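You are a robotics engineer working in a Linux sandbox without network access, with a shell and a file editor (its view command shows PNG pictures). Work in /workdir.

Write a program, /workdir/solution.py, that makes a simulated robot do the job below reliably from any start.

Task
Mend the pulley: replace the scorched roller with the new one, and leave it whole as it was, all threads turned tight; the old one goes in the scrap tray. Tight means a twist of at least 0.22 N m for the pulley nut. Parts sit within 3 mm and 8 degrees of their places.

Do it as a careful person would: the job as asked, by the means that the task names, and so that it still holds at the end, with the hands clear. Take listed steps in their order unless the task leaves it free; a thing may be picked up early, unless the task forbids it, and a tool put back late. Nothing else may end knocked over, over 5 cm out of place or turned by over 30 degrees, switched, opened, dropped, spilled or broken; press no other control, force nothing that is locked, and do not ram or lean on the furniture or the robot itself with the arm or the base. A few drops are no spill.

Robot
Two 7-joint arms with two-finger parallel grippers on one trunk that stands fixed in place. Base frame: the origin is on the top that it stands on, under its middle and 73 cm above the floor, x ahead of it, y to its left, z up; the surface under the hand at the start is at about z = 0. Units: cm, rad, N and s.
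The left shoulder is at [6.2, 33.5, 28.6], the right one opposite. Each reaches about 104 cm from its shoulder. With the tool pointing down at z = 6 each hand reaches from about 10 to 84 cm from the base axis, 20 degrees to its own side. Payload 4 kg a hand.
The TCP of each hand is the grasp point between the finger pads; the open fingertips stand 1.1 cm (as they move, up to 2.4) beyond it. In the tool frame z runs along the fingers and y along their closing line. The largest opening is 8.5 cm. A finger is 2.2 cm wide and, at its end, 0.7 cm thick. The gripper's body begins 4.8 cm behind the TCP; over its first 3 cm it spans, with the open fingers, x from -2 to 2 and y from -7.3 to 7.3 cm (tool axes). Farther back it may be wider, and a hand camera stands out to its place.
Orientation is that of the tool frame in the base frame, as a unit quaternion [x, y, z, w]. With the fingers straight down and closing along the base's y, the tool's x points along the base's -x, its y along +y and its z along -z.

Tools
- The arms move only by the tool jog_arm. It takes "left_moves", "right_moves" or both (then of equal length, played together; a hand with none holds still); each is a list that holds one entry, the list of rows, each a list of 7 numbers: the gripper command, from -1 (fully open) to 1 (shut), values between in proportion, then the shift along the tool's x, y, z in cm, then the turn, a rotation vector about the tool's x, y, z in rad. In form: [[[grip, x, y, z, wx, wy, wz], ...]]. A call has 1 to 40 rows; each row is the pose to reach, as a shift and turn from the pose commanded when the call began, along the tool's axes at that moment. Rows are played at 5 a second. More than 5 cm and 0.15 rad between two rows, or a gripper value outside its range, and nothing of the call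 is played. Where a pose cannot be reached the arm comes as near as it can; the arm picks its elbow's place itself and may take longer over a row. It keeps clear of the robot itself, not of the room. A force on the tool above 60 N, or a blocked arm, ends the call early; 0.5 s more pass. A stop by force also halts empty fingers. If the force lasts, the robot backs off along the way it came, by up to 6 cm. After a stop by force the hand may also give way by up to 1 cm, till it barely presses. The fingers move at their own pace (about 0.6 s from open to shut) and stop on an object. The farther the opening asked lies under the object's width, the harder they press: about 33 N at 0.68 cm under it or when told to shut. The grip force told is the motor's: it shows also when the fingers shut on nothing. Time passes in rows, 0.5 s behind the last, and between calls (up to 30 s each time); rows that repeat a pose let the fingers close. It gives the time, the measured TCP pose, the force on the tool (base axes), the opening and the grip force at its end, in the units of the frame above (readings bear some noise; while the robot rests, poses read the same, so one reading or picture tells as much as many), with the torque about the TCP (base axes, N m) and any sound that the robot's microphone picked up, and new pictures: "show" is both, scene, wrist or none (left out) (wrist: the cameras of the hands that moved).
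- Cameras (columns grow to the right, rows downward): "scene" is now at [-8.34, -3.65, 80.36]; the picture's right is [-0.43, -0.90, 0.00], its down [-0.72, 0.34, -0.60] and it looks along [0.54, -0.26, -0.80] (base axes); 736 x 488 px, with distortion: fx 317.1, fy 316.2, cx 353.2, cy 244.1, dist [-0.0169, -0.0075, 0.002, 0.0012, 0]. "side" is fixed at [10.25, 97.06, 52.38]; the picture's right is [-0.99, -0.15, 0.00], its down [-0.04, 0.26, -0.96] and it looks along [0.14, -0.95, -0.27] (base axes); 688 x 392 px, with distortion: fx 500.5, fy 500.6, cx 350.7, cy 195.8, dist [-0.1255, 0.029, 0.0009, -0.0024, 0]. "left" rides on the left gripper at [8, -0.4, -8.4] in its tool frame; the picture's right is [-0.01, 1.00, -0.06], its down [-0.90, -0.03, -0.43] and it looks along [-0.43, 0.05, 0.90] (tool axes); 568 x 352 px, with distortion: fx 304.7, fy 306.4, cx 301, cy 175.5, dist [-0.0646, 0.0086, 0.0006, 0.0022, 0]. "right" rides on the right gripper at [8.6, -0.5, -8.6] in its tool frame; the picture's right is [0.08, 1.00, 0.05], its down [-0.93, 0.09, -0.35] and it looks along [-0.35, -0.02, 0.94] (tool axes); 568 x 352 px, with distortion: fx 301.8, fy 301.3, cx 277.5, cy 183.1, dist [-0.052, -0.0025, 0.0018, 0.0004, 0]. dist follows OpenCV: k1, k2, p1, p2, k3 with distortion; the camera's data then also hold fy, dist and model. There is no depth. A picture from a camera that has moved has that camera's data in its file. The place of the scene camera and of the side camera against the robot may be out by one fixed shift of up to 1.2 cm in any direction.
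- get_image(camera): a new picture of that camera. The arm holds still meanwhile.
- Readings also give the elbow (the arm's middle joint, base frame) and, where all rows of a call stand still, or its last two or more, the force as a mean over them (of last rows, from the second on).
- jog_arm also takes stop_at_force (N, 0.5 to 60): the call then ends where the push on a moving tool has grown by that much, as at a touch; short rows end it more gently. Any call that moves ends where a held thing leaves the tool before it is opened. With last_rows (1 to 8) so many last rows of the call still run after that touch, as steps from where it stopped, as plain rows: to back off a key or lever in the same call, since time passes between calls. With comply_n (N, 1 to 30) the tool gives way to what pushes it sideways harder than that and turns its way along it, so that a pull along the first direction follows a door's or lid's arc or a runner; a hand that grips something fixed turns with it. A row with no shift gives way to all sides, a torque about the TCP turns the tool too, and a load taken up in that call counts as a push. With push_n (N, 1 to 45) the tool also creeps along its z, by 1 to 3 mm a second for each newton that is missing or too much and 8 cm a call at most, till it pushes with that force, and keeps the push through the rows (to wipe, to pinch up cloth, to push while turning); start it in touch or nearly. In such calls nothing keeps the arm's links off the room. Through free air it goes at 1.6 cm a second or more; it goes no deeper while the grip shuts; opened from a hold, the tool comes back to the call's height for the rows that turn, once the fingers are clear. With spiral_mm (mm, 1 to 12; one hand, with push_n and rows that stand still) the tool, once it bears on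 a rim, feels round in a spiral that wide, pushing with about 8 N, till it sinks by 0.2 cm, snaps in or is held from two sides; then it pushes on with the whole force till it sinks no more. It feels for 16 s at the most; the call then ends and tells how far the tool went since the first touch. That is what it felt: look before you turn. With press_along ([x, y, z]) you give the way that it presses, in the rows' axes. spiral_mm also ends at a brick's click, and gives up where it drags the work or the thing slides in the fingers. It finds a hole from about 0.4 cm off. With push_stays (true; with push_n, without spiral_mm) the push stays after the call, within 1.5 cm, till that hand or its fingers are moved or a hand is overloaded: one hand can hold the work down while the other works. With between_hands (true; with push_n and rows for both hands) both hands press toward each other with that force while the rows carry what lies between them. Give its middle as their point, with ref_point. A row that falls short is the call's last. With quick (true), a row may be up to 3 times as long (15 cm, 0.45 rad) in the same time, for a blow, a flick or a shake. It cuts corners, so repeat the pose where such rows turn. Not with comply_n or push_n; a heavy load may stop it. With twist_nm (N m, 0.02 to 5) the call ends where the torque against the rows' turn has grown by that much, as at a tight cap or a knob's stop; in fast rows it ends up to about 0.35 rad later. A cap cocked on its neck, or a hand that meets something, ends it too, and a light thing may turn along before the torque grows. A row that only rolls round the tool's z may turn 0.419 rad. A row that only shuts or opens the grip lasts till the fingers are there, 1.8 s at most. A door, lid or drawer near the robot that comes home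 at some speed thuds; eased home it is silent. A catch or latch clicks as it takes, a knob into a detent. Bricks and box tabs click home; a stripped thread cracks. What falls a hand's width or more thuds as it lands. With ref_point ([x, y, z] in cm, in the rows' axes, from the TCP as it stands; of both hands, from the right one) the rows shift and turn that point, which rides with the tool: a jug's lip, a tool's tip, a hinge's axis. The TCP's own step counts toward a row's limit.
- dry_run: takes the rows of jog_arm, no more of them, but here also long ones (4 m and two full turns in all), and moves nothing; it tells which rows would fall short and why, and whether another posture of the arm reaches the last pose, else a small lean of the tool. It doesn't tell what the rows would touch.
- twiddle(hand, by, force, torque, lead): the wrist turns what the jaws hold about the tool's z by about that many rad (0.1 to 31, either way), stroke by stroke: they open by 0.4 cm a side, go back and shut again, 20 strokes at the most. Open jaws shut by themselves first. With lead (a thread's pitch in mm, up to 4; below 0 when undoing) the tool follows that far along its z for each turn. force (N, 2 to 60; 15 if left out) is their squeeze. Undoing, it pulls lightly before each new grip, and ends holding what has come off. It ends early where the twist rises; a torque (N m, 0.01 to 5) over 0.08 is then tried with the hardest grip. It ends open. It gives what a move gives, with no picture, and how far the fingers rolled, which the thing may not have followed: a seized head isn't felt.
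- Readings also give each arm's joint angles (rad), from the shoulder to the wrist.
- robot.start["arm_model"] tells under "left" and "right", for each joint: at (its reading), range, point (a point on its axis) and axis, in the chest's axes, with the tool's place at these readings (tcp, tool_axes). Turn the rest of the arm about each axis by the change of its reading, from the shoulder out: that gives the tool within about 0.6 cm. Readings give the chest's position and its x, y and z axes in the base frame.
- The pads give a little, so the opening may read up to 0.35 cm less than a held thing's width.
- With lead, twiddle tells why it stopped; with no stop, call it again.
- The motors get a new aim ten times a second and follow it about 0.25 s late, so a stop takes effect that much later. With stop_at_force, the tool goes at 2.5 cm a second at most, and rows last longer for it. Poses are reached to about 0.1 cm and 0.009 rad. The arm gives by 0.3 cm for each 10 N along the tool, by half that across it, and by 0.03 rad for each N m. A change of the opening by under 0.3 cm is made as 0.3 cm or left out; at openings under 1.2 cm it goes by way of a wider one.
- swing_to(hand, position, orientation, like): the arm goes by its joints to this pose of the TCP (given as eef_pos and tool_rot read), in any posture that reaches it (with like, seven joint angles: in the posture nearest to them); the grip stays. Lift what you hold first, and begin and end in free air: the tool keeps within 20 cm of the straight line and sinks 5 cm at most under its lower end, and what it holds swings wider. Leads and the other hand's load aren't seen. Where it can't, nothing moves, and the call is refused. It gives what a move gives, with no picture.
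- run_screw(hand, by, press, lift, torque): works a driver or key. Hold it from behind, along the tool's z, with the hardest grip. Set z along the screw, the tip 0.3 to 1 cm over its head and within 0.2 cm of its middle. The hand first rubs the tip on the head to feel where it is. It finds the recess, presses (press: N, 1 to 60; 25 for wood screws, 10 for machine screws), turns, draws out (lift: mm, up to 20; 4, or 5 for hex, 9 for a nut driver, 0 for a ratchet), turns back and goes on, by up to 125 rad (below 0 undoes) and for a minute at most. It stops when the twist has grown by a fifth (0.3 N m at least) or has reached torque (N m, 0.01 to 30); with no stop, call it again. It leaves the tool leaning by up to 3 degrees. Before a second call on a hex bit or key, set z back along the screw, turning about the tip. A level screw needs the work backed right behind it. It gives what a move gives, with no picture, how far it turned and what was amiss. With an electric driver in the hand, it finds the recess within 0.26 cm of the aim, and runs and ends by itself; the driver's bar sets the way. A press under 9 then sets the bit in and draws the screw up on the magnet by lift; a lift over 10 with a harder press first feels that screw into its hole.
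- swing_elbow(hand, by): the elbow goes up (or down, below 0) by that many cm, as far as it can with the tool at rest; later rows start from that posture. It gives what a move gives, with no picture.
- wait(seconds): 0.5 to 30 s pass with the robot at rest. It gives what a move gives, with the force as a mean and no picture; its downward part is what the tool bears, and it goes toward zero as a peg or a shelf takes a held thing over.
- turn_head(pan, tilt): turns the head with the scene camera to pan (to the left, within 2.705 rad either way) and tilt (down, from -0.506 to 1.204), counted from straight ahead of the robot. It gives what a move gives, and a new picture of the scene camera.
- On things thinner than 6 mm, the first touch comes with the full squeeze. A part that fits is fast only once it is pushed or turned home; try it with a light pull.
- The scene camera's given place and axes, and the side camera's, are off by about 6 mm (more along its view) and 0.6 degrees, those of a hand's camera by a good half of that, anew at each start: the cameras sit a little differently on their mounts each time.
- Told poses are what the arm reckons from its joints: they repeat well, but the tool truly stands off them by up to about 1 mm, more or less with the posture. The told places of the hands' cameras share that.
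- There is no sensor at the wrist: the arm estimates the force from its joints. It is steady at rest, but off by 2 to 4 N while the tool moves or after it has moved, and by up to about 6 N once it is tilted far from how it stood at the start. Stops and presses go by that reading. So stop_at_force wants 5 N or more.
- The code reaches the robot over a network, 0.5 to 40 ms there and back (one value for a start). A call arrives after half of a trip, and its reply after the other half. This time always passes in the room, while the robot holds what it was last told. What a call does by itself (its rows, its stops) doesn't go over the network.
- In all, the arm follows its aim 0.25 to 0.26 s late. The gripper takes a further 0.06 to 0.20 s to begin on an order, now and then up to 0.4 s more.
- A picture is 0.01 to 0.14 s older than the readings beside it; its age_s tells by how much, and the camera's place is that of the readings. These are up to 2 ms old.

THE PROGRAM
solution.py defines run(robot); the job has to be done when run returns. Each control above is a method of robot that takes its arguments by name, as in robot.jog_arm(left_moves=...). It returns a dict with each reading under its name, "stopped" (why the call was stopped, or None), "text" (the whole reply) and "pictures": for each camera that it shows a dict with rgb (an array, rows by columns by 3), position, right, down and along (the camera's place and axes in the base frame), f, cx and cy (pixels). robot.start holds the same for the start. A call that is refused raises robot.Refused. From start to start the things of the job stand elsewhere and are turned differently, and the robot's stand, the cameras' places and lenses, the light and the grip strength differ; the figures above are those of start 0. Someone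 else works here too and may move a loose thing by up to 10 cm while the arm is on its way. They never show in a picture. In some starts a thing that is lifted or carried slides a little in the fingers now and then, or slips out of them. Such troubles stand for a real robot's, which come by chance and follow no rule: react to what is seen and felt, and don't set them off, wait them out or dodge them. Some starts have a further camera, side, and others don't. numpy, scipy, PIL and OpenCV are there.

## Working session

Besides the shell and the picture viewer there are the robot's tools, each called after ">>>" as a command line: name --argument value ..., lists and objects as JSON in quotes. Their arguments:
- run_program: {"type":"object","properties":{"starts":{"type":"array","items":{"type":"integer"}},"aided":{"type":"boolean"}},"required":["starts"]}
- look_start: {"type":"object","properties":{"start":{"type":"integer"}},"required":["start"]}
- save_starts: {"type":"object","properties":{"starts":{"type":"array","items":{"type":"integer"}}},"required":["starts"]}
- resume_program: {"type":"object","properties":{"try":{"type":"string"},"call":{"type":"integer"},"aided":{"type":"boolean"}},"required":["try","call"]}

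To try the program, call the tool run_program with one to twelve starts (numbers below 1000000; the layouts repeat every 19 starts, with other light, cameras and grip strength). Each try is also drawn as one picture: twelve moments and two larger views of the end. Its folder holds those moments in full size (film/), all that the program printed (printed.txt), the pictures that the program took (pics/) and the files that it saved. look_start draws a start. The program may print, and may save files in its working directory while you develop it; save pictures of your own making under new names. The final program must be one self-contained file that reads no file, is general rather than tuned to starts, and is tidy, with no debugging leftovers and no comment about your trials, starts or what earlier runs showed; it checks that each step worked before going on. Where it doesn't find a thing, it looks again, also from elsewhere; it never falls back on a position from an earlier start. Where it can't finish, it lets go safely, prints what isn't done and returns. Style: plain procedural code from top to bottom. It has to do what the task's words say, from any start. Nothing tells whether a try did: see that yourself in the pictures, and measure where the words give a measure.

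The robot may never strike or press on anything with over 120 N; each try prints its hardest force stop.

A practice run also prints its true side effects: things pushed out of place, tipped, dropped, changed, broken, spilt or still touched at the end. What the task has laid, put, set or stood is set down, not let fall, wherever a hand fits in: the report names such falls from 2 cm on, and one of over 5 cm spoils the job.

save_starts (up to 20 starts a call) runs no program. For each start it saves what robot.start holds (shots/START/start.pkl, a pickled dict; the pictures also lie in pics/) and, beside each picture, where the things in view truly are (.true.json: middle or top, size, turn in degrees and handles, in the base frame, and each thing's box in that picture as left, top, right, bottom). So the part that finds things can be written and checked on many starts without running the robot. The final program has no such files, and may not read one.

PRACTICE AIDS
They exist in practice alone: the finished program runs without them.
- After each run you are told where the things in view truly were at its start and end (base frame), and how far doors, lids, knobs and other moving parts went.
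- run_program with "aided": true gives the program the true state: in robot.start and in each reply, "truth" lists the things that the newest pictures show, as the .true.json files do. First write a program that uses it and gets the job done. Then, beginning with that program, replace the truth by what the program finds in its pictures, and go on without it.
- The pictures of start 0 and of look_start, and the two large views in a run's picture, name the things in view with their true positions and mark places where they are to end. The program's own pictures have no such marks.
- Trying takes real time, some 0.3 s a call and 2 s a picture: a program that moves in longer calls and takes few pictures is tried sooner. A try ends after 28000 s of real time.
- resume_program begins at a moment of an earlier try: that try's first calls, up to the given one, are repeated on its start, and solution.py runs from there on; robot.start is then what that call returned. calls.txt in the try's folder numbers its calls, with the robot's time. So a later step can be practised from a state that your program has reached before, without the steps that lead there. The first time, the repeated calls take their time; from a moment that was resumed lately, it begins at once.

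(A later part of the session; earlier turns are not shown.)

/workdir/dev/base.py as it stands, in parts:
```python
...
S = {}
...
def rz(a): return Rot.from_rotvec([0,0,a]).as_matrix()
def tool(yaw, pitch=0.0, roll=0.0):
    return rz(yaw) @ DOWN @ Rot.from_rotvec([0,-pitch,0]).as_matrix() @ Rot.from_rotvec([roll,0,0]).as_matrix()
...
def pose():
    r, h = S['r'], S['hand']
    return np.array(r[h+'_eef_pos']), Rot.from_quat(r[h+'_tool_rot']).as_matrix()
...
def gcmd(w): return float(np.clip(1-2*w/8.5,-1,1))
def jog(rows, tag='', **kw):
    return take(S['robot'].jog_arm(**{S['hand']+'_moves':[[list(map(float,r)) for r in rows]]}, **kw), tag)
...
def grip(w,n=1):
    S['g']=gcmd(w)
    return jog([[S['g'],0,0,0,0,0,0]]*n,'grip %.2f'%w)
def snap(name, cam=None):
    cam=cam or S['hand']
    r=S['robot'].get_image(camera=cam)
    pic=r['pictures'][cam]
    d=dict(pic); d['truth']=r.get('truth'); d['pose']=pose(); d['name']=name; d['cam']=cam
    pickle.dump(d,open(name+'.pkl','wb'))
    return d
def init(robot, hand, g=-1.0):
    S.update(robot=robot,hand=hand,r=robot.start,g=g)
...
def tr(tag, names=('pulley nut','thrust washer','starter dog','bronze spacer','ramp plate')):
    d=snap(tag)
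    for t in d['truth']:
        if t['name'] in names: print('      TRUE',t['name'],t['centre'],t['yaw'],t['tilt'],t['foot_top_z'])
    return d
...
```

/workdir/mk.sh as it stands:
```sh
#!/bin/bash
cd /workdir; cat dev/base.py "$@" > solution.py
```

```bash
cd /workdir; tail -1 runs/006_start0/calls.txt; cat >> dev/base.py <<'E'
def sync():
    S['cmd']=pose()
def path(way, w=None, step=4.0, hold=0, tag='path', turn=0.14, **kw):
    p0,R0=S['cmd']
    if w is not None: S['g']=gcmd(w)
    rows=[];pa,Ra=p0,R0
    for pb,Rb in way:
        pb=np.array(pb,float); v=Rot.from_matrix(Ra.T@Rb).as_rotvec()
        n=int(max(1,np.ceil(np.linalg.norm(pb-pa)/step),np.ceil(np.linalg.norm(v)/turn)))
        for k in range(1,n+1):
            rows.append([S['g'],*(R0.T@(pa+(pb-pa)*k/n-p0)),*Rot.from_matrix(R0.T@Ra@Rot.from_rotvec(v*k/n).as_matrix()).as_rotvec()])
        pa,Ra=pb,Rb
    rows+=[rows[-1]]*hold
    r=jog(rows,tag,**kw)
    S['cmd']=(pa,Ra)
    p,R=pose()
    print('      err',(p-pa).round(2),np.degrees(Rot.from_matrix(R@Ra.T).as_rotvec()).round(1),np.round(r[S['hand']+'_joint angles'],1))
    if r['stopped']: sync()
    return r
def roll(by,dz=0,rate=0.41,tag='roll',hold=0,**kw):
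    n=int(np.ceil(abs(by)/rate))
    rows=[[S['g'],0,0,dz*k/n,0,0,by*k/n] for k in range(1,n+1)]
    r=jog(rows+[rows[-1]]*hold,tag,**kw)
    p,R=S['cmd']; S['cmd']=(p+R[:,2]*dz,R@rz(by))
    print('      err',(pose()[0]-S['cmd'][0]).round(2),np.degrees(Rot.from_matrix(pose()[1]@S['cmd'][1].T).as_rotvec()).round(1),np.round(r[S['hand']+'_joint angles'],2))
    if r['stopped']: sync()
    return r
E
cat > dev/e5.py <<'E'
def run(robot):
    init(robot,'left',-1); sync()
    c=np.array([27.69,-5.15]); top=13.68; TIP=2.4; zb=1.2; k=1.033
    at=lambda z,dx=0,dy=0: np.array([c[0]+dx,c[1]+dy,z])
    a=np.radians(79); seat=c+3.6*k*np.array([np.cos(a),np.sin(a)])
    R=tool(a)
    zg=top-6.7*k+0.3+TIP
    path([([*seat,18],R)],w=2.3)
    path([([*seat,zg+1],R)])
    snap('r_pre')
    path([([*seat,zg-0.6],R)],step=0.15,stop_at_force=6,tag='wall')
    path([([*seat,pose()[0][2]+0.15],R)])
    zg=pose()[0][2]
    grip(0); tr('r_grip',('scorched roller',))
    path([([*seat,18],R)]); tr('r_up',('scorched roller',))
    path([([31.1,-21.9,18],R),([31.1,-21.9,zg-5.75+1.6+0.1],R)])
    tr('r_tray',('scorched roller',))
    grip(2.6)
    R2=tool(np.radians(37))
    path([([31.1,-21.9,12],R),([23.6,-17.2,10],R2)]); tr('n_over',('scorched roller',))
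    path([([23.6,-17.2,zg-5.75+zb],R2)]); grip(0)
    path([([23.6,-17.2,18],R2),([*seat,18],R),([*seat,zg+1.5],R)]); tr('n_held',('roller',))
    path([([*seat,zg+0.05],R)],step=0.3,stop_at_force=6)
    grip(2.3)
    path([([*seat,18],R)]); tr('n_in',('roller',))
    R=tool(np.radians(20))
    path([([33,21.95,18],R),([33,21.95,3.9],R)],w=5); grip(0)
    path([([33,21.95,18],R)]); tr('p_held',('ramp plate',))
    R=tool(np.radians(19))
    path([(at(18),R),(at(17.3),R)]); d=tr('p_over',('ramp plate',))
    path([(at(11.0),R)],step=0.4,stop_at_force=6); tr('p_on',('ramp plate',))
E
./mk.sh dev/e5.py
```

```text
159 336.6 s get_image
```

>>> resume_program --try "006_start0" --call 159 --aided true

```text
start 0: the program ran to its end; ended at 383 s after 30 calls; force stops 2, the hardest at 92 N; side effects: none; picture: runs/007_start0/film.png
truly, at the start (base frame, cm): roller middle [23.6, -17.2, 2.2], turned -143.0 degrees; roller middle [24.9, -2.8, 6.8], turned 139.0 degrees; ramp plate middle [27.6, -5.2, 8.9], turned -101.0 degrees; starter dog middle [27.7, -5.2, 11.2], turned -101.0 degrees; bronze spacer middle [27.7, -5.2, 10.2], turned -101.0 degrees; thrust washer middle [27.7, -5.2, 11.9], turned -101.0 degrees; pulley nut middle [27.7, -5.2, 12.8], turned -101.0 degrees; scorched roller middle [28.4, -1.4, 6.8], turned 79.0 degrees; scrap tray top [31.1, -21.8, 1.6], turned 75.0 degrees; scrap tray middle [31.1, -21.8, 2.4], turned 75.0 degrees; pulley leaflet middle [51.9, -13.2, 12.7], turned -99.0 degrees; fork oil bottle middle [61.0, 21.3, 10.9], turned 62.0 degrees; sliding sheave middle [27.7, -5.2, 7.5], turned -101.0 degrees; pulley board middle [27.7, -5.2, 0.8], turned -101.0 degrees
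truly, at the end (base frame, cm): roller middle [27.3, -7.4, 6.8], turned -101.0 degrees; roller middle [30.8, -6.2, 6.8], turned -41.0 degrees; roller middle [31.5, -2.5, 6.8], turned 19.0 degrees; roller middle [23.6, -17.2, 2.2], turned -143.0 degrees; roller middle [25.2, -1.3, 6.8], turned 139.0 degrees; roller middle [24.5, -4.9, 6.8], turned -161.0 degrees; ramp plate middle [33.0, 21.9, 1.5], turned -100.0 degrees; starter dog middle [32.0, 6.0, 1.7], turned -101.0 degrees; bronze spacer middle [37.0, 4.0, 1.7], turned -101.0 degrees; thrust washer middle [27.2, 6.2, 1.5], turned -99.0 degrees; pulley nut middle [21.9, 5.6, 1.8], turned 84.0 degrees; scorched roller middle [28.7, -0.1, 6.8], turned 79.0 degrees; scrap tray top [31.1, -21.8, 1.6], turned 75.0 degrees; sliding sheave middle [28.0, -3.8, 7.5], turned -101.0 degrees; pulley board middle [27.7, -5.1, 0.8], turned -101.0 degrees; scrap tray middle [31.1, -21.8, 2.4], turned 75.0 degrees
thing, up to 10 N / hardest press of base, trunk or arm so far: 51 N / stops so far: 2, the hardest at 76 N
      err [-0.25 -3.35 -7.25] [  0.4   0.9 -82. ] [ 1.8  1.2  1.7  1.8 -1.2  1.6 -3.1]
      TRUE roller [27.3, -7.4, 6.8] -101.0 6 [5.7, 7.9]
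      TRUE roller [30.8, -6.2, 6.8] -41.0 6 [5.7, 7.9]
      TRUE roller [23.6, -17.2, 2.2] -143.0 6 [1.1, 3.4]
      TRUE roller [25.2, -1.3, 6.8] 139.0 6 [5.7, 7.9]
      TRUE roller [24.5, -4.9, 6.8] -161.0 6 [5.7, 7.9]
path t 373.1 [51.92, -5.78, 10.13] yaw -61.3 F [-3.3, 2.9, 6.3] T [-0.24, 0.0, 0.32] open 5.32 0.0 stopped in row 11 (left hand): the force on the tool passed its limit at 92 N (the readings are from after the stop); the commanded pose is now the measured one
    >> the left upper arm leant on something, up to 9 N / hardest press of base, trunk or arm so far: 51 N / stops so far: 3, the hardest at 92 N / stopped in row 11 (left hand): the force on the tool passed its limit at 92 N (the readings are from after the stop); the commanded pose is now the measured one
      err [ 18.92 -27.73   6.23] [  1.7  -1.5 -81.3] [ 1.3  1.2  1.4  1.2 -1.2  1.5 -2.1]
grip 0.00 t 374.3 [51.84, -5.91, 9.97] yaw -61.4 F [0.9, 0.6, 2.3] T [-0.15, 0.05, 0.11] open 0.0 26.6 None
    >> hardest press of base, trunk or arm so far: 51 N / stops so far: 3, the hardest at 92 N
path t 377.2 [32.86, 21.81, 18.02] yaw 20.1 F [-0.9, -1.3, 2.1] T [0.25, -0.14, 0.02] open 0.0 26.3 None
    >> hardest press of base, trunk or arm so far: 51 N / stops so far: 3, the hardest at 92 N
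      err [-0.14 -0.14  0.02] [-0.1  0.5  0.1] [ 1.4  1.   2.   2.2 -0.9  1.6 -2.6]
      TRUE ramp plate [33.0, 21.9, 1.5] -100.0 6 [0.0, 3.0]
path t 379.1 [29.1, 2.55, 18.03] yaw 19.1 F [0.0, 1.3, 1.9] T [-0.32, -0.1, 0.05] open 0.0 27.1 None
    >> left hand out of reach, approached as far as the arm can: row 6 (row 6: joint 6, 7 at its end (1 is at the shoulder); short by 4.1 cm and 0.0 rad) / hardest press of base, trunk or arm so far: 51 N / stops so far: 3, the hardest at 92 N
      err [1.41 7.7  0.73] [0.1 0.2 0.1] [ 1.7  1.4  2.2  1.9 -1.2  2.  -3.1]
      TRUE ramp plate [33.0, 21.9, 1.5] -100.0 6 [0.0, 3.0]
path t 382.8 [29.14, 2.55, 11.69] yaw 19.1 F [0.2, -1.1, 2.9] T [0.03, -0.1, 0.2] open 0.0 26.8 None
    >> hardest press of base, trunk or arm so far: 51 N / stops so far: 3, the hardest at 92 N
      err [1.45 7.7  0.69] [-0.   0.2  0.1] [ 1.7  1.5  2.1  2.  -1.3  2.  -3.1]
      TRUE ramp plate [33.0, 21.9, 1.5] -100.0 6 [0.0, 3.0]
```

```bash
cd /workdir; R=runs/007_start0; head -32 $R/printed.txt | grep -v ">>" | cut -c1-150; tail -1 $R/calls.txt
```

```text
path t 338.7 [28.09, -4.41, 17.64] yaw -14.7 F [-0.1, -1.8, 2.4] T [0.18, -0.07, 0.05] open 2.32 0.1 None
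      err [-0.31 -2.91 -0.36] [  0.2  -0.  -93.7] [ 1.9  0.9  1.6  1.8 -0.9  1.4 -3. ]
path t 339.7 [27.97, -4.86, 10.39] yaw -15.1 F [-3.2, -10.7, 6.4] T [0.42, -0.05, 0.28] open 4.85 11.1 None
      err [-0.43 -3.36 -0.07] [  0.7   0.2 -94.1] [ 1.8  1.   1.4  1.9 -1.   1.3 -3. ]
wall t 340.8 [27.98, -4.85, 10.39] yaw -15.1 F [-0.2, -1.2, 3.1] T [0.05, -0.08, 0.2] open 4.81 10.6 stopped in row 3 (left hand): the force on the to
      err [-0.42 -3.35  1.53] [  1.    0.5 -94.1] [ 1.8  1.   1.4  1.8 -1.   1.3 -3. ]
path t 341.8 [28.06, -4.85, 10.46] yaw -4.9 F [1.6, -9.6, 0.7] T [0.19, -0.22, -0.07] open 4.81 10.9 None
      err [-0.34 -3.35 -0.08] [  0.9   0.3 -83.9] [ 1.8  1.1  1.6  1.8 -1.1  1.5 -3.1]
grip 0.00 t 347.3 [28.05, -4.8, 10.46] yaw -4.9 F [1.3, -8.6, 0.8] T [0.19, -0.19, -0.08] open 4.81 10.7 None
      TRUE scorched roller [28.7, -0.2, 6.8] 79.0 6 [5.6, 7.9]
path t 348.1 [28.01, -4.8, 10.78] yaw -4.9 F [0.3, -9.8, -5.5] T [0.08, -0.14, 0.04] open 4.81 11.9 None
      err [-0.39 -3.3  -7.22] [  0.8   0.5 -83.9] [ 1.8  1.2  1.6  1.8 -1.1  1.5 -3.1]
      TRUE scorched roller [28.7, -0.1, 6.8] 79.0 6 [5.7, 7.9]
path t 348.8 [28.01, -4.8, 10.79] yaw -4.9 F [0.2, -9.5, -5.2] T [0.1, -0.16, 0.06] open 4.81 11.5 None
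      err [-3.09 17.1   4.38] [  0.8   0.5 -83.9] [ 1.8  1.2  1.6  1.8 -1.1  1.5 -3.1]
      TRUE scorched roller [28.7, -0.1, 6.8] 79.0 6 [5.7, 7.9]
grip 2.60 t 354.8 [28.01, -4.79, 10.78] yaw -4.8 F [-0.5, -0.2, 0.5] T [-0.08, -0.22, 0.05] open 4.81 11.5 None
path t 355.6 [28.01, -4.79, 10.78] yaw -4.8 F [-0.5, -0.1, 0.7] T [-0.07, -0.18, 0.06] open 4.81 12.0 None
      err [ 4.41 12.41  0.78] [  1.1   0.3 -41.8] [ 1.8  1.2  1.6  1.8 -1.1  1.5 -3.1]
      TRUE scorched roller [28.7, -0.1, 6.8] 79.0 6 [5.7, 7.9]
path t 357.0 [28.08, -4.84, 10.63] yaw -4.7 F [-4.3, -4.8, -0.1] T [-0.38, -0.05, 0.04] open 4.56 16.9 stopped in row 2 (left hand): the force on the 
      err [ 4.48 12.36  4.72] [  1.5   0.6 -41.7] [ 1.8  1.2  1.6  1.8 -1.2  1.5 -3.1]
grip 0.00 t 362.6 [28.09, -4.83, 10.64] yaw -4.5 F [-2.0, -1.8, -3.0] T [-0.23, -0.09, 0.08] open 4.56 16.8 None
path t 363.4 [28.14, -4.85, 10.75] yaw -3.2 F [-3.5, -1.7, 0.7] T [0.07, -0.41, 0.12] open 4.52 17.1 stopped in row 1 (left hand): the arm was blocked
189 382.9 s get_image
```

```bash
cd /workdir
cat > dev/mot.py <<'E'
import numpy as np, cv2, pickle
from scipy.spatial.transform import Rotation as Rot
S={}
TIP=2.38
def rz(a): return Rot.from_rotvec([0,0,a]).as_matrix()
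def frame(yaw,lean=0.0): return rz(yaw)@np.diag([-1.,1,-1])@Rot.from_rotvec([0,lean,0]).as_matrix()
def bearing(p): 
    d=np.array(p[:2])-S['robot'].start['arm_model'][S['hand']]['point'][0][:2] if 'arm_model' in S['robot'].start else np.array(p[:2])-[6,33]
    return np.arctan2(d[1],d[0])
def unwrap(p,yaw): b=bearing(p); return b+(yaw-b)%(2*np.pi)
def meas():
    r,h=S['r'],S['hand']; R=Rot.from_quat(r[h+'_tool_rot']).as_matrix()
    return np.r_[np.array(r[h+'_eef_pos'])+TIP*R[:,2],np.arctan2(-R[0,1],R[1,1]),np.arcsin(R[2,0])]
def take(r,tag):
    S['r']=r;h=S['hand'];m=meas()
    e=m-S['cmd']; e[3]=(e[3]+np.pi)%(2*np.pi)-np.pi
    print('%-8s'%tag,r['time'],m[:3].round(2),'%.1f'%np.degrees(m[3]),'err',e[:3].round(2),np.degrees(e[3:]).round(1),'F',r[h+'_wrist_force'],'Tz',r[h+'_ft_torque'][2],'w',r[h+'_opening'],round(r[h+'_grasp_force']),'q',np.round(r[h+'_joint angles'],1)[[2,4,6]],(r['stopped'] or '')[:70])
    extra=[l for l in r['text'].split('\n') if not l.startswith(('time','left_','right_','chest','head','left joints','right joints','stopped'))]
    if extra: print('    >>',' / '.join(extra)[:300])
    if 'out of reach' in r['text']: raise SystemError('reach')
    return r
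def gcmd(w): return float(np.clip(1-2*w/8.5,-1,1))
def path(way,w=None,step=4.5,turn=0.14,hold=0,tag='path',**kw):
    a=S['cmd'].copy();R0=frame(*a[3:]);p0=a[:3]-TIP*R0[:,2];a[3]=unwrap(a,a[3])
    if w is not None: S['g']=gcmd(w)
    rows=[]
    for b in way:
        b=np.r_[b,0.0][:5];b[3]=unwrap(b,b[3])
        n=int(max(1,np.ceil(np.linalg.norm((b-a)[:3])/step),np.ceil(np.linalg.norm((b-a)[3:])/turn)))
        for i in range(1,n+1):
            q=a+(b-a)*i/n;R=frame(*q[3:])
            rows.append([S['g'],*map(float,R0.T@(q[:3]-TIP*R[:,2]-p0)),*map(float,Rot.from_matrix(R0.T@R).as_rotvec())])
        a=b
    rows+=[rows[-1]]*hold
    S['cmd']=a
    r=take(S['robot'].jog_arm(**{S['hand']+'_moves':[rows]},**kw),tag)
    if r['stopped'] or 'push_n' in kw:
        m=meas()
        if 'twist_nm' in kw: S['cmd'][3]=m[3]
        if 'spiral_mm' in kw: S['cmd'][:2]=m[:2]
        S['cmd'][2]=m[2]
    return r
def grip(w): return path([S['cmd']],w=w,tag='grip%.1f'%w)
def toz(z,**kw): q=S['cmd'].copy();q[2]=z;return path([q],**kw)
def swing(q):
    q=np.r_[q,0.0][:5];R=frame(*q[3:]);b=bearing(q);s=1 if S['hand']=='right' else -1
    like=[s*b,0.4,0,1.5,0,1.3,s*(unwrap(q,q[3])-b-np.pi)]
    S['cmd']=q
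    take(S['robot'].swing_to(hand=S['hand'],position=list(map(float,q[:3]-TIP*R[:,2])),orientation=list(map(float,Rot.from_matrix(R).as_quat())),like=list(map(float,like))),'swing')
def snap(name,names=()):
    r=S['robot'].get_image(camera=S['hand']);d=dict(r['pictures'][S['hand']]);d.update(truth=r.get('truth'),pose=meas())
    pickle.dump(d,open(name+'.pkl','wb'))
    for t in d['truth']:
        if t['name'] in names: print('      TRUE',t['name'],t['centre'],t['yaw'],t['tilt'],t['foot_top_z'])
    return d
def init(robot,hand,g):
    S.update(robot=robot,hand=hand,r=robot.start,g=g);S['cmd']=meas()
E
cat > dev/e6.py <<'E'
def run(robot):
    init(robot,'left',-1)
    c=np.array([27.69,-5.15]); top=13.70; zb=1.2; k=1.033; D=np.radians
    swing([30,0,24,D(79)])
    a=D(79); seat=c+3.6*k*np.array([np.cos(a),np.sin(a)])
    zg=top-6.7*k
    path([[*seat,15,a]],w=2.3)
    toz(zg+1)
    snap('r_pre')
    toz(zg-0.5,step=0.15,stop_at_force=6,tag='wall')
    zg=meas()[2]+0.15
    toz(zg)
    grip(0); snap('r_grip',('scorched roller',))
    toz(15); snap('r_up',('scorched roller',))
    path([[31.1,-21.9,15,a],[31.1,-21.9,zg-5.75+1.6+0.1,a]])
    snap('r_tray',('scorched roller',))
    grip(2.6)
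    path([[31.1,-21.9,9,a],[23.6,-17.2,8,D(37)]]); snap('n_over',('scorched roller',))
    toz(zg-5.75+zb); grip(0)
    path([[23.6,-17.2,15,D(37)],[*seat,15,a],[*seat,zg+1.5,a]]); snap('n_held')
    toz(zg+0.05,step=0.3,stop_at_force=6)
    grip(2.3)
    toz(15); snap('n_in',('roller',))
    y=D(80)
    path([[33,21.95,15,y],[33,21.95,5,y]],w=5);toz(1.6); grip(0)
    toz(16); snap('p_held',('ramp plate',))
    path([[*c,16,D(79)],[*c,15,D(79)]]); snap('p_over',('ramp plate',))
    toz(8.7,step=0.3,stop_at_force=6); snap('p_on',('ramp plate','sliding sheave'))
E
cat dev/mot.py dev/e6.py > solution.py
```

```text
(no output)
```

>>> resume_program --try "006_start0" --call 159 --aided true

```text
start 0: the program crashed; ended at 358 s after 11 calls; force stops 0; side effects: va worn is still touched; picture: runs/008_start0/film.png
truly, at the start (base frame, cm): roller middle [23.6, -17.2, 2.2], turned -143.0 degrees; roller middle [24.9, -2.8, 6.8], turned 139.0 degrees; ramp plate middle [27.6, -5.2, 8.9], turned -101.0 degrees; starter dog middle [27.7, -5.2, 11.2], turned -101.0 degrees; bronze spacer middle [27.7, -5.2, 10.2], turned -101.0 degrees; thrust washer middle [27.7, -5.2, 11.9], turned -101.0 degrees; pulley nut middle [27.7, -5.2, 12.8], turned -101.0 degrees; scorched roller middle [28.4, -1.4, 6.8], turned 79.0 degrees; scrap tray top [31.1, -21.8, 1.6], turned 75.0 degrees; scrap tray middle [31.1, -21.8, 2.4], turned 75.0 degrees; pulley leaflet middle [51.9, -13.2, 12.7], turned -99.0 degrees; fork oil bottle middle [61.0, 21.3, 10.9], turned 62.0 degrees; sliding sheave middle [27.7, -5.2, 7.5], turned -101.0 degrees; pulley board middle [27.7, -5.2, 0.8], turned -101.0 degrees
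truly, at the end (base frame, cm): roller middle [27.2, -13.6, 2.0], turned -71.0 degrees; roller middle [31.3, -3.5, 7.8], turned 19.0 degrees; roller middle [34.5, -3.0, 7.1], turned 26.0 degrees; roller middle [22.1, -18.8, 2.3], turned 38.0 degrees; roller middle [20.2, -5.5, 2.3], turned -97.0 degrees; roller middle [22.9, -9.6, 2.0], turned 79.0 degrees; ramp plate middle [33.0, 21.9, 1.5], turned -100.0 degrees; starter dog middle [32.0, 5.9, 1.7], turned -101.0 degrees; bronze spacer middle [37.0, 4.0, 1.7], turned -101.0 degrees; thrust washer middle [27.2, 6.2, 1.5], turned -99.0 degrees; pulley nut middle [22.0, 5.3, 1.8], turned 79.0 degrees; scorched roller middle [31.0, -19.7, 14.5], turned 81.0 degrees; scrap tray top [31.1, -21.9, 1.6], turned 76.0 degrees; scrap tray middle [31.1, -21.9, 2.4], turned 76.0 degrees; sliding sheave middle [29.3, -2.1, 8.1], turned -95.0 degrees; pulley board middle [27.7, -5.2, 0.8], turned -101.0 degrees
swing    345.9 [29.99  0.   23.97] 79.1 err [-0.01  0.   -0.03] [ 0.1 -0.1] F [-0.5, -2.0, 1.4] Tz 0.01 w 8.51 0 q [-0.   0.   0.8] 
path     347.0 [28.31 -1.52 14.97] 79.0 err [-0.09 -0.02 -0.03] [-0.  -0.3] F [-0.5, 1.2, 3.6] Tz 0.17 w 2.28 0 q [-0.   0.   0.7] 
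path     347.9 [28.38 -1.46  7.81] 79.0 err [-0.02  0.04  0.03] [-0.  -0.3] F [0.0, -0.9, 1.6] Tz 0.23 w 2.28 0 q [-0.   0.   0.7] 
wall     350.5 [28.41 -1.53  6.35] 79.0 err [ 0.01 -0.03  0.07] [-0.  -0.2] F [-0.5, 0.6, 4.0] Tz 0.18 w 2.32 2 q [-0.   0.   0.7] 
path     351.2 [28.4  -1.51  6.39] 79.0 err [ 0.   -0.01 -0.11] [-0.  -0.2] F [0.7, -0.5, -1.1] Tz 0.17 w 2.32 2 q [-0.   0.   0.7] 
grip0.0  352.9 [28.41 -1.51  6.4 ] 79.3 err [ 0.01 -0.01 -0.1 ] [ 0.3 -0. ] F [0.1, -0.5, 1.2] Tz 0.14 w 2.32 32 q [-0.1  0.   0.7] 
      TRUE scorched roller [28.4, -1.5, 6.8] 79.0 6 [5.6, 7.9]
path     355.4 [28.38 -1.54 14.98] 79.0 err [-0.02 -0.04 -0.02] [-0.   0.2] F [-0.2, -0.2, 1.9] Tz 0.06 w 1.6 32 q [-0.1  0.   0.7] 
      TRUE scorched roller [28.5, -1.3, 14.4] 84.0 27 [12.9, 15.8]
path     357.7 [ 30.87 -19.9   15.09] 79.0 err [-0.23  2.   12.64] [-0. -0.] F [-0.9, -0.2, 0.0] Tz 0.09 w 1.56 31 q [-0.1  0.   0.6] 
    >> left hand out of reach, approached as far as the arm can: row 5 (row 5: the arm would meet the other arm; short by 1.9 cm and 0.0 rad)
Traceback (most recent call last):
  File "solution.py", line 72, in run
    path([[31.1,-21.9,15,a],[31.1,-21.9,zg-5.75+1.6+0.1,a]])
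    ~~~~^^^^^^^^^^^^^^^^^^^^^^^^^^^^^^^^^^^^^^^^^^^^^^^^^^^^
  File "solution.py", line 36, in path
    r=take(S['robot'].jog_arm(**{S['hand']+'_moves':[rows]},**kw),tag)
  File "solution.py", line 20, in take
    if 'out of reach' in r['text']: raise SystemError('reach')
                                    ^^^^^^^^^^^^^^^^^^^^^^^^^^
SystemError: reach
```

```bash
cd /workdir; R=runs/008_start0; head -19 $R/printed.txt | cut -c1-170; tail -1 $R/calls.txt
```

```text
swing    345.9 [29.99  0.   23.97] 79.1 err [-0.01  0.   -0.03] [ 0.1 -0.1] F [-0.5, -2.0, 1.4] Tz 0.01 w 8.51 0 q [-0.   0.   0.8] 
path     347.0 [28.31 -1.52 14.97] 79.0 err [-0.09 -0.02 -0.03] [-0.  -0.3] F [-0.5, 1.2, 3.6] Tz 0.17 w 2.28 0 q [-0.   0.   0.7] 
path     347.9 [28.38 -1.46  7.81] 79.0 err [-0.02  0.04  0.03] [-0.  -0.3] F [0.0, -0.9, 1.6] Tz 0.23 w 2.28 0 q [-0.   0.   0.7] 
wall     350.5 [28.41 -1.53  6.35] 79.0 err [ 0.01 -0.03  0.07] [-0.  -0.2] F [-0.5, 0.6, 4.0] Tz 0.18 w 2.32 2 q [-0.   0.   0.7] 
path     351.2 [28.4  -1.51  6.39] 79.0 err [ 0.   -0.01 -0.11] [-0.  -0.2] F [0.7, -0.5, -1.1] Tz 0.17 w 2.32 2 q [-0.   0.   0.7] 
grip0.0  352.9 [28.41 -1.51  6.4 ] 79.3 err [ 0.01 -0.01 -0.1 ] [ 0.3 -0. ] F [0.1, -0.5, 1.2] Tz 0.14 w 2.32 32 q [-0.1  0.   0.7] 
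      TRUE scorched roller [28.4, -1.5, 6.8] 79.0 6 [5.6, 7.9]
path     355.4 [28.38 -1.54 14.98] 79.0 err [-0.02 -0.04 -0.02] [-0.   0.2] F [-0.2, -0.2, 1.9] Tz 0.06 w 1.6 32 q [-0.1  0.   0.7] 
      TRUE scorched roller [28.5, -1.3, 14.4] 84.0 27 [12.9, 15.8]
path     357.7 [ 30.87 -19.9   15.09] 79.0 err [-0.23  2.   12.64] [-0. -0.] F [-0.9, -0.2, 0.0] Tz 0.09 w 1.56 31 q [-0.1  0.   0.6] 
    >> left hand out of reach, approached as far as the arm can: row 5 (row 5: the arm would meet the other arm; short by 1.9 cm and 0.0 rad)
Traceback (most recent call last):
  File "solution.py", line 72, in run
    path([[31.1,-21.9,15,a],[31.1,-21.9,zg-5.75+1.6+0.1,a]])
    ~~~~^^^^^^^^^^^^^^^^^^^^^^^^^^^^^^^^^^^^^^^^^^^^^^^^^^^^
170 357.7 s jog_arm
```

```bash
cd /workdir; python3 - <<'E'
s=open('dev/e6.py').read()
s=s.replace("    init(robot,'left',-1)\n","    init(robot,'right',-1); swing([32,-51,42,np.radians(-80)])\n    r=S['r'];init(robot,'left',-1)\n")
s=s.replace("path([[*seat,15,a]],w=2.3)","path([[*seat,15,a]],w=1.95)")
s=s.replace("grip(0); snap('r_grip',('scorched roller',))","grip(0); snap('r_grip',('scorched roller',)); assert S['r']['left_opening']<1.7")
open('dev/e6.py','w').write(s)
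E
cat dev/mot.py dev/e6.py > solution.py
```

```text
(no output)
```

>>> resume_program --try "006_start0" --call 159 --aided true

```text
start 0: the program ran to its end; ended at 386 s after 33 calls; force stops 0; side effects: va ramp is still touched; picture: runs/009_start0/film.png
truly, at the start (base frame, cm): roller middle [23.6, -17.2, 2.2], turned -143.0 degrees; roller middle [24.9, -2.8, 6.8], turned 139.0 degrees; ramp plate middle [27.6, -5.2, 8.9], turned -101.0 degrees; starter dog middle [27.7, -5.2, 11.2], turned -101.0 degrees; bronze spacer middle [27.7, -5.2, 10.2], turned -101.0 degrees; thrust washer middle [27.7, -5.2, 11.9], turned -101.0 degrees; pulley nut middle [27.7, -5.2, 12.8], turned -101.0 degrees; scorched roller middle [28.4, -1.4, 6.8], turned 79.0 degrees; scrap tray top [31.1, -21.8, 1.6], turned 75.0 degrees; scrap tray middle [31.1, -21.8, 2.4], turned 75.0 degrees; pulley leaflet middle [51.9, -13.2, 12.7], turned -99.0 degrees; fork oil bottle middle [61.0, 21.3, 10.9], turned 62.0 degrees; sliding sheave middle [27.7, -5.2, 7.5], turned -101.0 degrees; pulley board middle [27.7, -5.2, 0.8], turned -101.0 degrees
truly, at the end (base frame, cm): roller middle [27.0, -8.8, 6.8], turned -101.0 degrees; roller middle [30.6, -7.6, 6.8], turned -41.0 degrees; roller middle [31.3, -3.9, 6.8], turned 19.0 degrees; roller middle [24.9, -2.8, 6.8], turned 139.0 degrees; roller middle [24.3, -6.4, 6.8], turned -161.0 degrees; ramp plate middle [27.6, -5.2, 14.6], turned -101.0 degrees; starter dog middle [32.0, 5.9, 1.7], turned -101.0 degrees; bronze spacer middle [37.0, 4.0, 1.7], turned -101.0 degrees; thrust washer middle [27.2, 6.2, 1.5], turned -99.0 degrees; pulley nut middle [22.0, 5.0, 1.8], turned 79.0 degrees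; scorched roller middle [31.1, -21.9, 2.6], turned 79.0 degrees; scrap tray top [31.1, -21.9, 1.6], turned 75.0 degrees; sliding sheave middle [27.7, -5.2, 7.5], turned -101.0 degrees; pulley board middle [27.7, -5.2, 0.8], turned -101.0 degrees; scrap tray middle [31.1, -21.9, 2.4], turned 75.0 degrees; pulley leaflet middle [51.9, -13.2, 12.7], turned -99.0 degrees
 [-0.5, -0.8, 3.3] Tz 0.18 w 2.64 0 q [-0.   0.   0.6] 
path     367.8 [ 23.62 -17.22   8.08] 37.0 err [ 0.02 -0.02  0.08] [-0.  -0.1] F [0.1, -0.6, 2.8] Tz 0.18 w 2.64 0 q [-0.2  0.2  1.1] 
      TRUE scorched roller [31.1, -21.9, 2.6] 79.0 7 [1.5, 3.8]
path     368.7 [ 23.57 -17.23   2.37] 37.2 err [-0.03 -0.03  0.05] [ 0.2 -0.1] F [-0.4, 0.3, 1.6] Tz 0.1 w 2.64 0 q [-0.2  0.2  1.1] 
grip0.0  369.7 [ 23.56 -17.2    2.35] 37.2 err [-0.04 -0.    0.03] [ 0.2 -0.1] F [-0.2, 0.3, 1.3] Tz 0.13 w 1.56 33 q [-0.2  0.2  1.1] 
path     372.4 [28.35 -1.5   8.32] 78.9 err [-0.05 -0.   -0.05] [-0.1 -0. ] F [-1.0, -0.8, 2.0] Tz 0.14 w 1.56 33 q [-0.1  0.   0.7] 
path     374.0 [28.36 -1.5   6.89] 78.8 err [-0.04 -0.   -0.03] [-0.2  0.1] F [0.1, 0.3, 2.4] Tz 0.13 w 1.56 33 q [-0.1  0.   0.7] 
grip2.3  375.4 [28.36 -1.5   6.89] 78.8 err [-0.04 -0.   -0.03] [-0.2  0.1] F [0.1, 0.2, 2.6] Tz 0.13 w 2.32 0 q [-0.1  0.   0.7] 
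path     376.4 [28.43 -1.47 15.  ] 78.9 err [0.03 0.03 0.  ] [-0.1  0.1] F [-0.6, -0.3, 0.7] Tz 0.08 w 2.32 0 q [-0.1  0.   0.7] 
      TRUE roller [27.0, -8.8, 6.8] -101.0 6 [5.7, 7.9]
      TRUE roller [30.6, -7.6, 6.8] -41.0 7 [5.7, 7.9]
      TRUE roller [31.3, -3.9, 6.8] 19.0 7 [5.7, 7.9]
      TRUE roller [28.4, -1.5, 6.8] -101.0 6 [5.6, 7.9]
      TRUE roller [24.9, -2.8, 6.8] 139.0 7 [5.7, 7.9]
      TRUE roller [24.3, -6.4, 6.8] -161.0 7 [5.7, 7.9]
path     378.7 [32.93 22.02  4.99] 80.2 err [-0.07  0.07 -0.01] [ 0.2 -0.1] F [0.0, 1.6, 2.0] Tz 0.14 w 5.04 0 q [ 0.1 -0.1  1.4] 
path     379.5 [32.95 21.98  1.57] 80.1 err [-0.05  0.03 -0.03] [ 0.1 -0.1] F [-0.5, -0.9, 2.7] Tz 0.2 w 5.04 0 q [ 0.  -0.1  1.4] 
grip0.0  380.9 [32.98 21.98  1.62] 80.2 err [-0.02  0.03  0.02] [ 0.2 -0.1] F [-0.1, -0.1, 2.2] Tz 0.18 w 3.51 33 q [ 0.  -0.1  1.4] 
path     382.4 [32.93 21.99 16.04] 80.0 err [-0.07  0.04  0.04] [ 0.  -0.1] F [-0.1, 0.5, -2.1] Tz 0.14 w 3.51 32 q [ 0.  -0.   1.4] 
      TRUE ramp plate [32.9, 21.9, 15.9] -100.0 6 [14.4, 17.4]
path     384.6 [27.64 -5.17 14.97] 79.0 err [-0.05 -0.02 -0.03] [-0. -0.] F [1.0, 0.4, -1.6] Tz 0.1 w 3.51 33 q [-0.1  0.1  0.7] 
      TRUE ramp plate [27.5, -5.3, 14.8] -101.0 6 [13.3, 16.3]
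path     385.8 [27.66 -5.17 14.68] 79.0 err [-0.03 -0.02  5.98] [-0. -0.] F [0.0, 0.6, -2.2] Tz 0.15 w 3.51 33 q [-0.1  0.1  0.7] stopped in row 3 (left hand): the force on the tool changed by as much
      TRUE ramp plate [27.6, -5.2, 14.6] -101.0 3 [13.4, 15.7]
      TRUE sliding sheave [27.7, -5.2, 7.5] -101.0 0 [1.2, 13.7]
```

```bash
cd /workdir; R=runs/009_start0; head -17 $R/printed.txt | cut -c1-170; tail -1 $R/calls.txt
```

```text
swing    343.9 [ 31.96 -51.    41.97] -79.8 err [-0.04  0.   -0.03] [ 0.2 -0.1] F [1.1, 2.5, -2.9] Tz -0.14 w 8.51 0 q [0.2 0.  2.4] 
swing    353.2 [3.004e+01 2.000e-02 2.404e+01] 79.1 err [0.04 0.02 0.04] [0.1 0.2] F [0.1, 1.3, 2.1] Tz -0.01 w 8.51 0 q [-0.   0.   0.8] 
path     354.5 [28.35 -1.49 14.96] 79.1 err [-0.05  0.01 -0.04] [ 0.1 -0.1] F [-0.7, 0.2, 1.7] Tz 0.12 w 1.96 0 q [-0.   0.   0.8] 
path     355.4 [28.4  -1.52  7.78] 79.1 err [ 0.   -0.02  0.  ] [ 0.1 -0.1] F [0.8, -0.6, 2.8] Tz 0.14 w 1.96 0 q [-0.   0.   0.7] 
wall     358.2 [28.41 -1.54  6.72] 79.1 err [ 0.01 -0.04  0.44] [0.1 0. ] F [-0.2, -0.3, 3.1] Tz 0.22 w 1.96 0 q [-0.   0.   0.7] stopped in row 10 (left hand): the force
path     358.9 [28.41 -1.52  6.83] 79.1 err [ 0.01 -0.02 -0.04] [0.1 0. ] F [-0.1, -0.4, 2.1] Tz 0.18 w 1.96 0 q [-0.   0.   0.7] 
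grip0.0  359.9 [28.41 -1.51  6.84] 79.1 err [ 0.01 -0.01 -0.03] [0.1 0. ] F [-0.1, -0.4, 2.3] Tz 0.19 w 1.56 33 q [-0.   0.   0.7] 
      TRUE scorched roller [28.4, -1.5, 6.8] 79.0 6 [5.6, 7.9]
path     361.0 [28.34 -1.49 15.05] 79.1 err [-0.06  0.01  0.05] [0.1 0. ] F [-0.1, -0.5, 2.5] Tz 0.06 w 1.56 33 q [-0.1  0.   0.7] 
      TRUE scorched roller [28.4, -1.4, 15.0] 79.0 6 [13.9, 16.1]
path     363.9 [ 31.12 -21.91   2.91] 79.1 err [ 0.02 -0.01  0.09] [0.1 0. ] F [-0.6, -0.6, 2.8] Tz 0.11 w 1.56 32 q [-0.   0.   0.6] 
      TRUE scorched roller [31.1, -21.9, 2.9] 79.0 6 [1.7, 4.0]
grip2.6  365.6 [ 31.12 -21.92   2.81] 79.1 err [ 0.02 -0.02 -0.01] [0.1 0. ] F [-0.5, -0.8, 3.3] Tz 0.18 w 2.64 0 q [-0.   0.   0.6] 
path     367.8 [ 23.62 -17.22   8.08] 37.0 err [ 0.02 -0.02  0.08] [-0.  -0.1] F [0.1, -0.6, 2.8] Tz 0.18 w 2.64 0 q [-0.2  0.2  1.1] 
      TRUE scorched roller [31.1, -21.9, 2.6] 79.0 7 [1.5, 3.8]
path     368.7 [ 23.57 -17.23   2.37] 37.2 err [-0.03 -0.03  0.05] [ 0.2 -0.1] F [-0.4, 0.3, 1.6] Tz 0.1 w 2.64 0 q [-0.2  0.2  1.1] 
grip0.0  369.7 [ 23.56 -17.2    2.35] 37.2 err [-0.04 -0.    0.03] [ 0.2 -0.1] F [-0.2, 0.3, 1.3] Tz 0.13 w 1.56 33 q [-0.2  0.2  1.1] 
192 385.9 s get_image
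```

```bash
cd /workdir; cat > dev/e7.py <<'E'
def roll(by,dz=0,rate=0.41,hold=0,**kw):
    n=int(np.ceil(abs(by)/rate))
    rows=[[S['g'],0,0,-dz*k/n,0,0,-by*k/n] for k in range(1,n+1)]
    S['cmd'][2]+=dz;S['cmd'][3]+=by
    r=take(S['robot'].jog_arm(left_moves=[rows+[rows[-1]]*hold],**kw),'roll')
    if r['stopped'] or 'push_n' in kw: S['cmd'][2:4]=meas()[2:4]
    return r
def run(robot):
    init(robot,'left',1)
    c=np.array([27.69,-5.15]); top=13.70; zb=1.2; k=1.033; D=np.radians; y=D(79)
    S['cmd'][:2]=c
    path([S['cmd']],hold=4,push_n=6,spiral_mm=4,tag='spiral'); snap('p1',('ramp plate',))
    toz(8.6,step=0.5,stop_at_force=7); snap('p2',('ramp plate',))
    grip(4.6); snap('p3',('ramp plate','sliding sheave'))
    for name,xy,zt,w,lo in (('bronze spacer',(37,4),1.4,2.5,9.67),('starter dog',(32,5.95),1.4,3.2,10.7),('thrust washer',(27.2,6.2),1.3,2.8,11.63),('pulley nut',(22,5),1.6,2.4,12.15)):
        yy=D(19)
        path([[*c,15,y],[*xy,15,yy],[*xy,zt+1,yy]],w=w+1);toz(zt); grip(0); z0=meas()[2]-zb
        path([[*xy,15,yy],[*c,15,y]]); snap('o_'+name[-3:],(name,))
        for off in ((0.3,0.2,0.14,0.08,0) if 'spacer' in name or 'nut' in name else (0,)):
            o=frame(y)[:2,0]*off
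            path([[*(c+o),top+z0+0.3,y]],tag='off%.2f'%off)
            toz(top+z0-0.4,step=0.25,hold=1)
            if off: snap('x',(name,)); toz(top+z0+0.3)
        if 'nut' in name: break
        toz(lo+z0-0.05,step=1); grip(w+1); snap('on_'+name[-3:],(name,))
    toz(top+z0-1.2,step=0.2,stop_at_force=5); snap('n0',(name,))
    b=bearing(c)
    roll(b+0.5-S['cmd'][3],-0.1); snap('n1',(name,))
    for i in range(9):
        grip(2.9); roll(5*np.pi/3); grip(0)
        r=roll(-5*np.pi/3,-0.13,twist_nm=0.3); snap('n2',(name,'sliding sheave','starter dog'))
        if r['stopped']: break
    take(robot.wait(seconds=0.5),'wait')
    grip(2.9); snap('n3',(name,'sliding sheave'))
E
cat dev/mot.py dev/e7.py > solution.py
```

```text
(no output)
```

>>> resume_program --try "009_start0" --call 192 --aided true

```text
start 0: the program ran to its end; ended at 571 s after 127 calls; force stops 1, the hardest at 60 N; side effects: none; picture: runs/010_start0/film.png
truly, at the start (base frame, cm): roller middle [23.6, -17.2, 2.2], turned -143.0 degrees; roller middle [24.9, -2.8, 6.8], turned 139.0 degrees; ramp plate middle [27.6, -5.2, 8.9], turned -101.0 degrees; starter dog middle [27.7, -5.2, 11.2], turned -101.0 degrees; bronze spacer middle [27.7, -5.2, 10.2], turned -101.0 degrees; thrust washer middle [27.7, -5.2, 11.9], turned -101.0 degrees; pulley nut middle [27.7, -5.2, 12.8], turned -101.0 degrees; scorched roller middle [28.4, -1.4, 6.8], turned 79.0 degrees; scrap tray top [31.1, -21.8, 1.6], turned 75.0 degrees; scrap tray middle [31.1, -21.8, 2.4], turned 75.0 degrees; pulley leaflet middle [51.9, -13.2, 12.7], turned -99.0 degrees; fork oil bottle middle [61.0, 21.3, 10.9], turned 62.0 degrees; sliding sheave middle [27.7, -5.2, 7.5], turned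 -101.0 degrees; pulley board middle [27.7, -5.2, 0.8], turned -101.0 degrees
truly, at the end (base frame, cm): roller middle [27.0, -8.8, 6.8], turned -101.0 degrees; roller middle [30.6, -7.7, 6.8], turned -41.0 degrees; roller middle [31.3, -3.9, 6.8], turned 19.0 degrees; roller middle [28.4, -1.5, 6.8], turned -101.0 degrees; roller middle [24.9, -2.8, 6.8], turned 139.0 degrees; roller middle [24.3, -6.4, 6.8], turned -161.0 degrees; ramp plate middle [27.6, -5.3, 8.9], turned -101.0 degrees; starter dog middle [27.7, -5.3, 11.2], turned -40.0 degrees; bronze spacer middle [27.7, -5.3, 10.2], turned -41.0 degrees; thrust washer middle [27.2, 6.2, 1.5], turned -99.0 degrees; pulley nut middle [22.5, 4.3, 1.8], turned 75.0 degrees; scorched roller middle [31.1, -21.9, 2.6], turned 79.0 degrees; scrap tray top [31.1, -21.9, 1.6], turned 75.0 degrees; sliding sheave middle [27.7, -5.2, 7.5], turned -101.0 degrees; pulley board middle [27.7, -5.2, 0.8], turned -101.0 degrees; scrap tray middle [31.1, -21.9, 2.4], turned 75.0 degrees
rter dog [27.7, -5.3, 11.2] -40.0 0 [10.7, 11.6]
      TRUE pulley nut [22.5, 4.3, 1.8] 75.0 0 [1.2, 2.5]
      TRUE sliding sheave [27.7, -5.2, 7.5] -101.0 0 [1.2, 13.7]
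grip2.9  548.5 [22.02  5.25 12.51] -92.2 err [-5.67 10.4   0.03] [-60.5  -2. ] F [0.9, 0.2, 2.4] Tz 0.12 w 2.89 0 q [-1.8  1.1  2.4] 
    >> stops so far: 1, the hardest at 60 N
roll     552.7 [22.02  5.19 12.53] -151.9 err [-5.67 10.34  0.05] [-60.1  -0.6] F [-0.2, 0.8, 1.7] Tz 0.02 w 2.89 0 q [ 1.5 -0.8 -0.6] 
    >> stops so far: 1, the hardest at 60 N
grip0.0  553.8 [22.02  5.22 12.5 ] -152.0 err [-5.67 10.37  0.02] [-60.2  -0.7] F [-1.1, -0.4, 2.4] Tz 0.17 w 0.0 27 q [ 1.5 -0.8 -0.6] 
    >> stops so far: 1, the hardest at 60 N
roll     558.0 [22.02  5.18 12.38] -92.2 err [-5.67 10.33  0.03] [-60.5  -2.1] F [1.2, 0.1, 2.2] Tz 0.16 w 0.0 27 q [-1.8  1.1  2.4] 
    >> stops so far: 1, the hardest at 60 N
      TRUE starter dog [27.7, -5.3, 11.2] -40.0 0 [10.7, 11.6]
      TRUE pulley nut [22.5, 4.3, 1.8] 75.0 0 [1.2, 2.5]
      TRUE sliding sheave [27.7, -5.2, 7.5] -101.0 0 [1.2, 13.7]
grip2.9  559.2 [22.01  5.21 12.35] -92.1 err [-5.68 10.36 -0.  ] [-60.4  -1.5] F [1.1, 0.1, 1.6] Tz 0.21 w 2.89 0 q [-1.8  1.1  2.4] 
    >> stops so far: 1, the hardest at 60 N
roll     563.5 [22.01  5.19 12.33] -152.0 err [-5.68 10.34 -0.02] [-60.2  -0.9] F [-0.4, -0.8, 1.0] Tz 0.23 w 2.89 0 q [ 1.6 -0.8 -0.5] 
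    >> stops so far: 1, the hardest at 60 N
grip0.0  564.6 [22.01  5.2  12.33] -152.1 err [-5.68 10.35 -0.02] [-60.3  -0.9] F [-0.4, -0.6, 0.9] Tz 0.24 w 0.0 27 q [ 1.6 -0.8 -0.5] 
    >> stops so far: 1, the hardest at 60 N
roll     568.8 [22.01  5.21 12.23] -92.4 err [-5.680e+00  1.036e+01  1.000e-02] [-60.7  -2.2] F [0.0, -0.3, 0.6] Tz 0.22 w 0.0 26 q [-1.7  1.1  2.5] 
    >> stops so far: 1, the hardest at 60 N
      TRUE starter dog [27.7, -5.3, 11.2] -40.0 0 [10.7, 11.6]
      TRUE pulley nut [22.5, 4.3, 1.8] 75.0 0 [1.2, 2.5]
      TRUE sliding sheave [27.7, -5.2, 7.5] -101.0 0 [1.2, 13.7]
wait     569.9 [21.99  5.27 12.21] -92.2 err [-5.700e+00  1.042e+01 -1.000e-02] [-60.5  -1.9] F [0.1, 0.0, 0.1] Tz 0.23 w 0.0 26 q [-1.7  1.1  2.5] 
    >> stops so far: 1, the hardest at 60 N
grip2.9  571.0 [21.99  5.27 12.21] -92.2 err [-5.700e+00  1.042e+01 -1.000e-02] [-60.5  -1.9] F [0.2, 0.0, 0.0] Tz 0.22 w 2.89 0 q [-1.7  1.1  2.5] 
    >> stops so far: 1, the hardest at 60 N
      TRUE pulley nut [22.5, 4.3, 1.8] 75.0 0 [1.2, 2.5]
      TRUE sliding sheave [27.7, -5.2, 7.5] -101.0 0 [1.2, 13.7]
```

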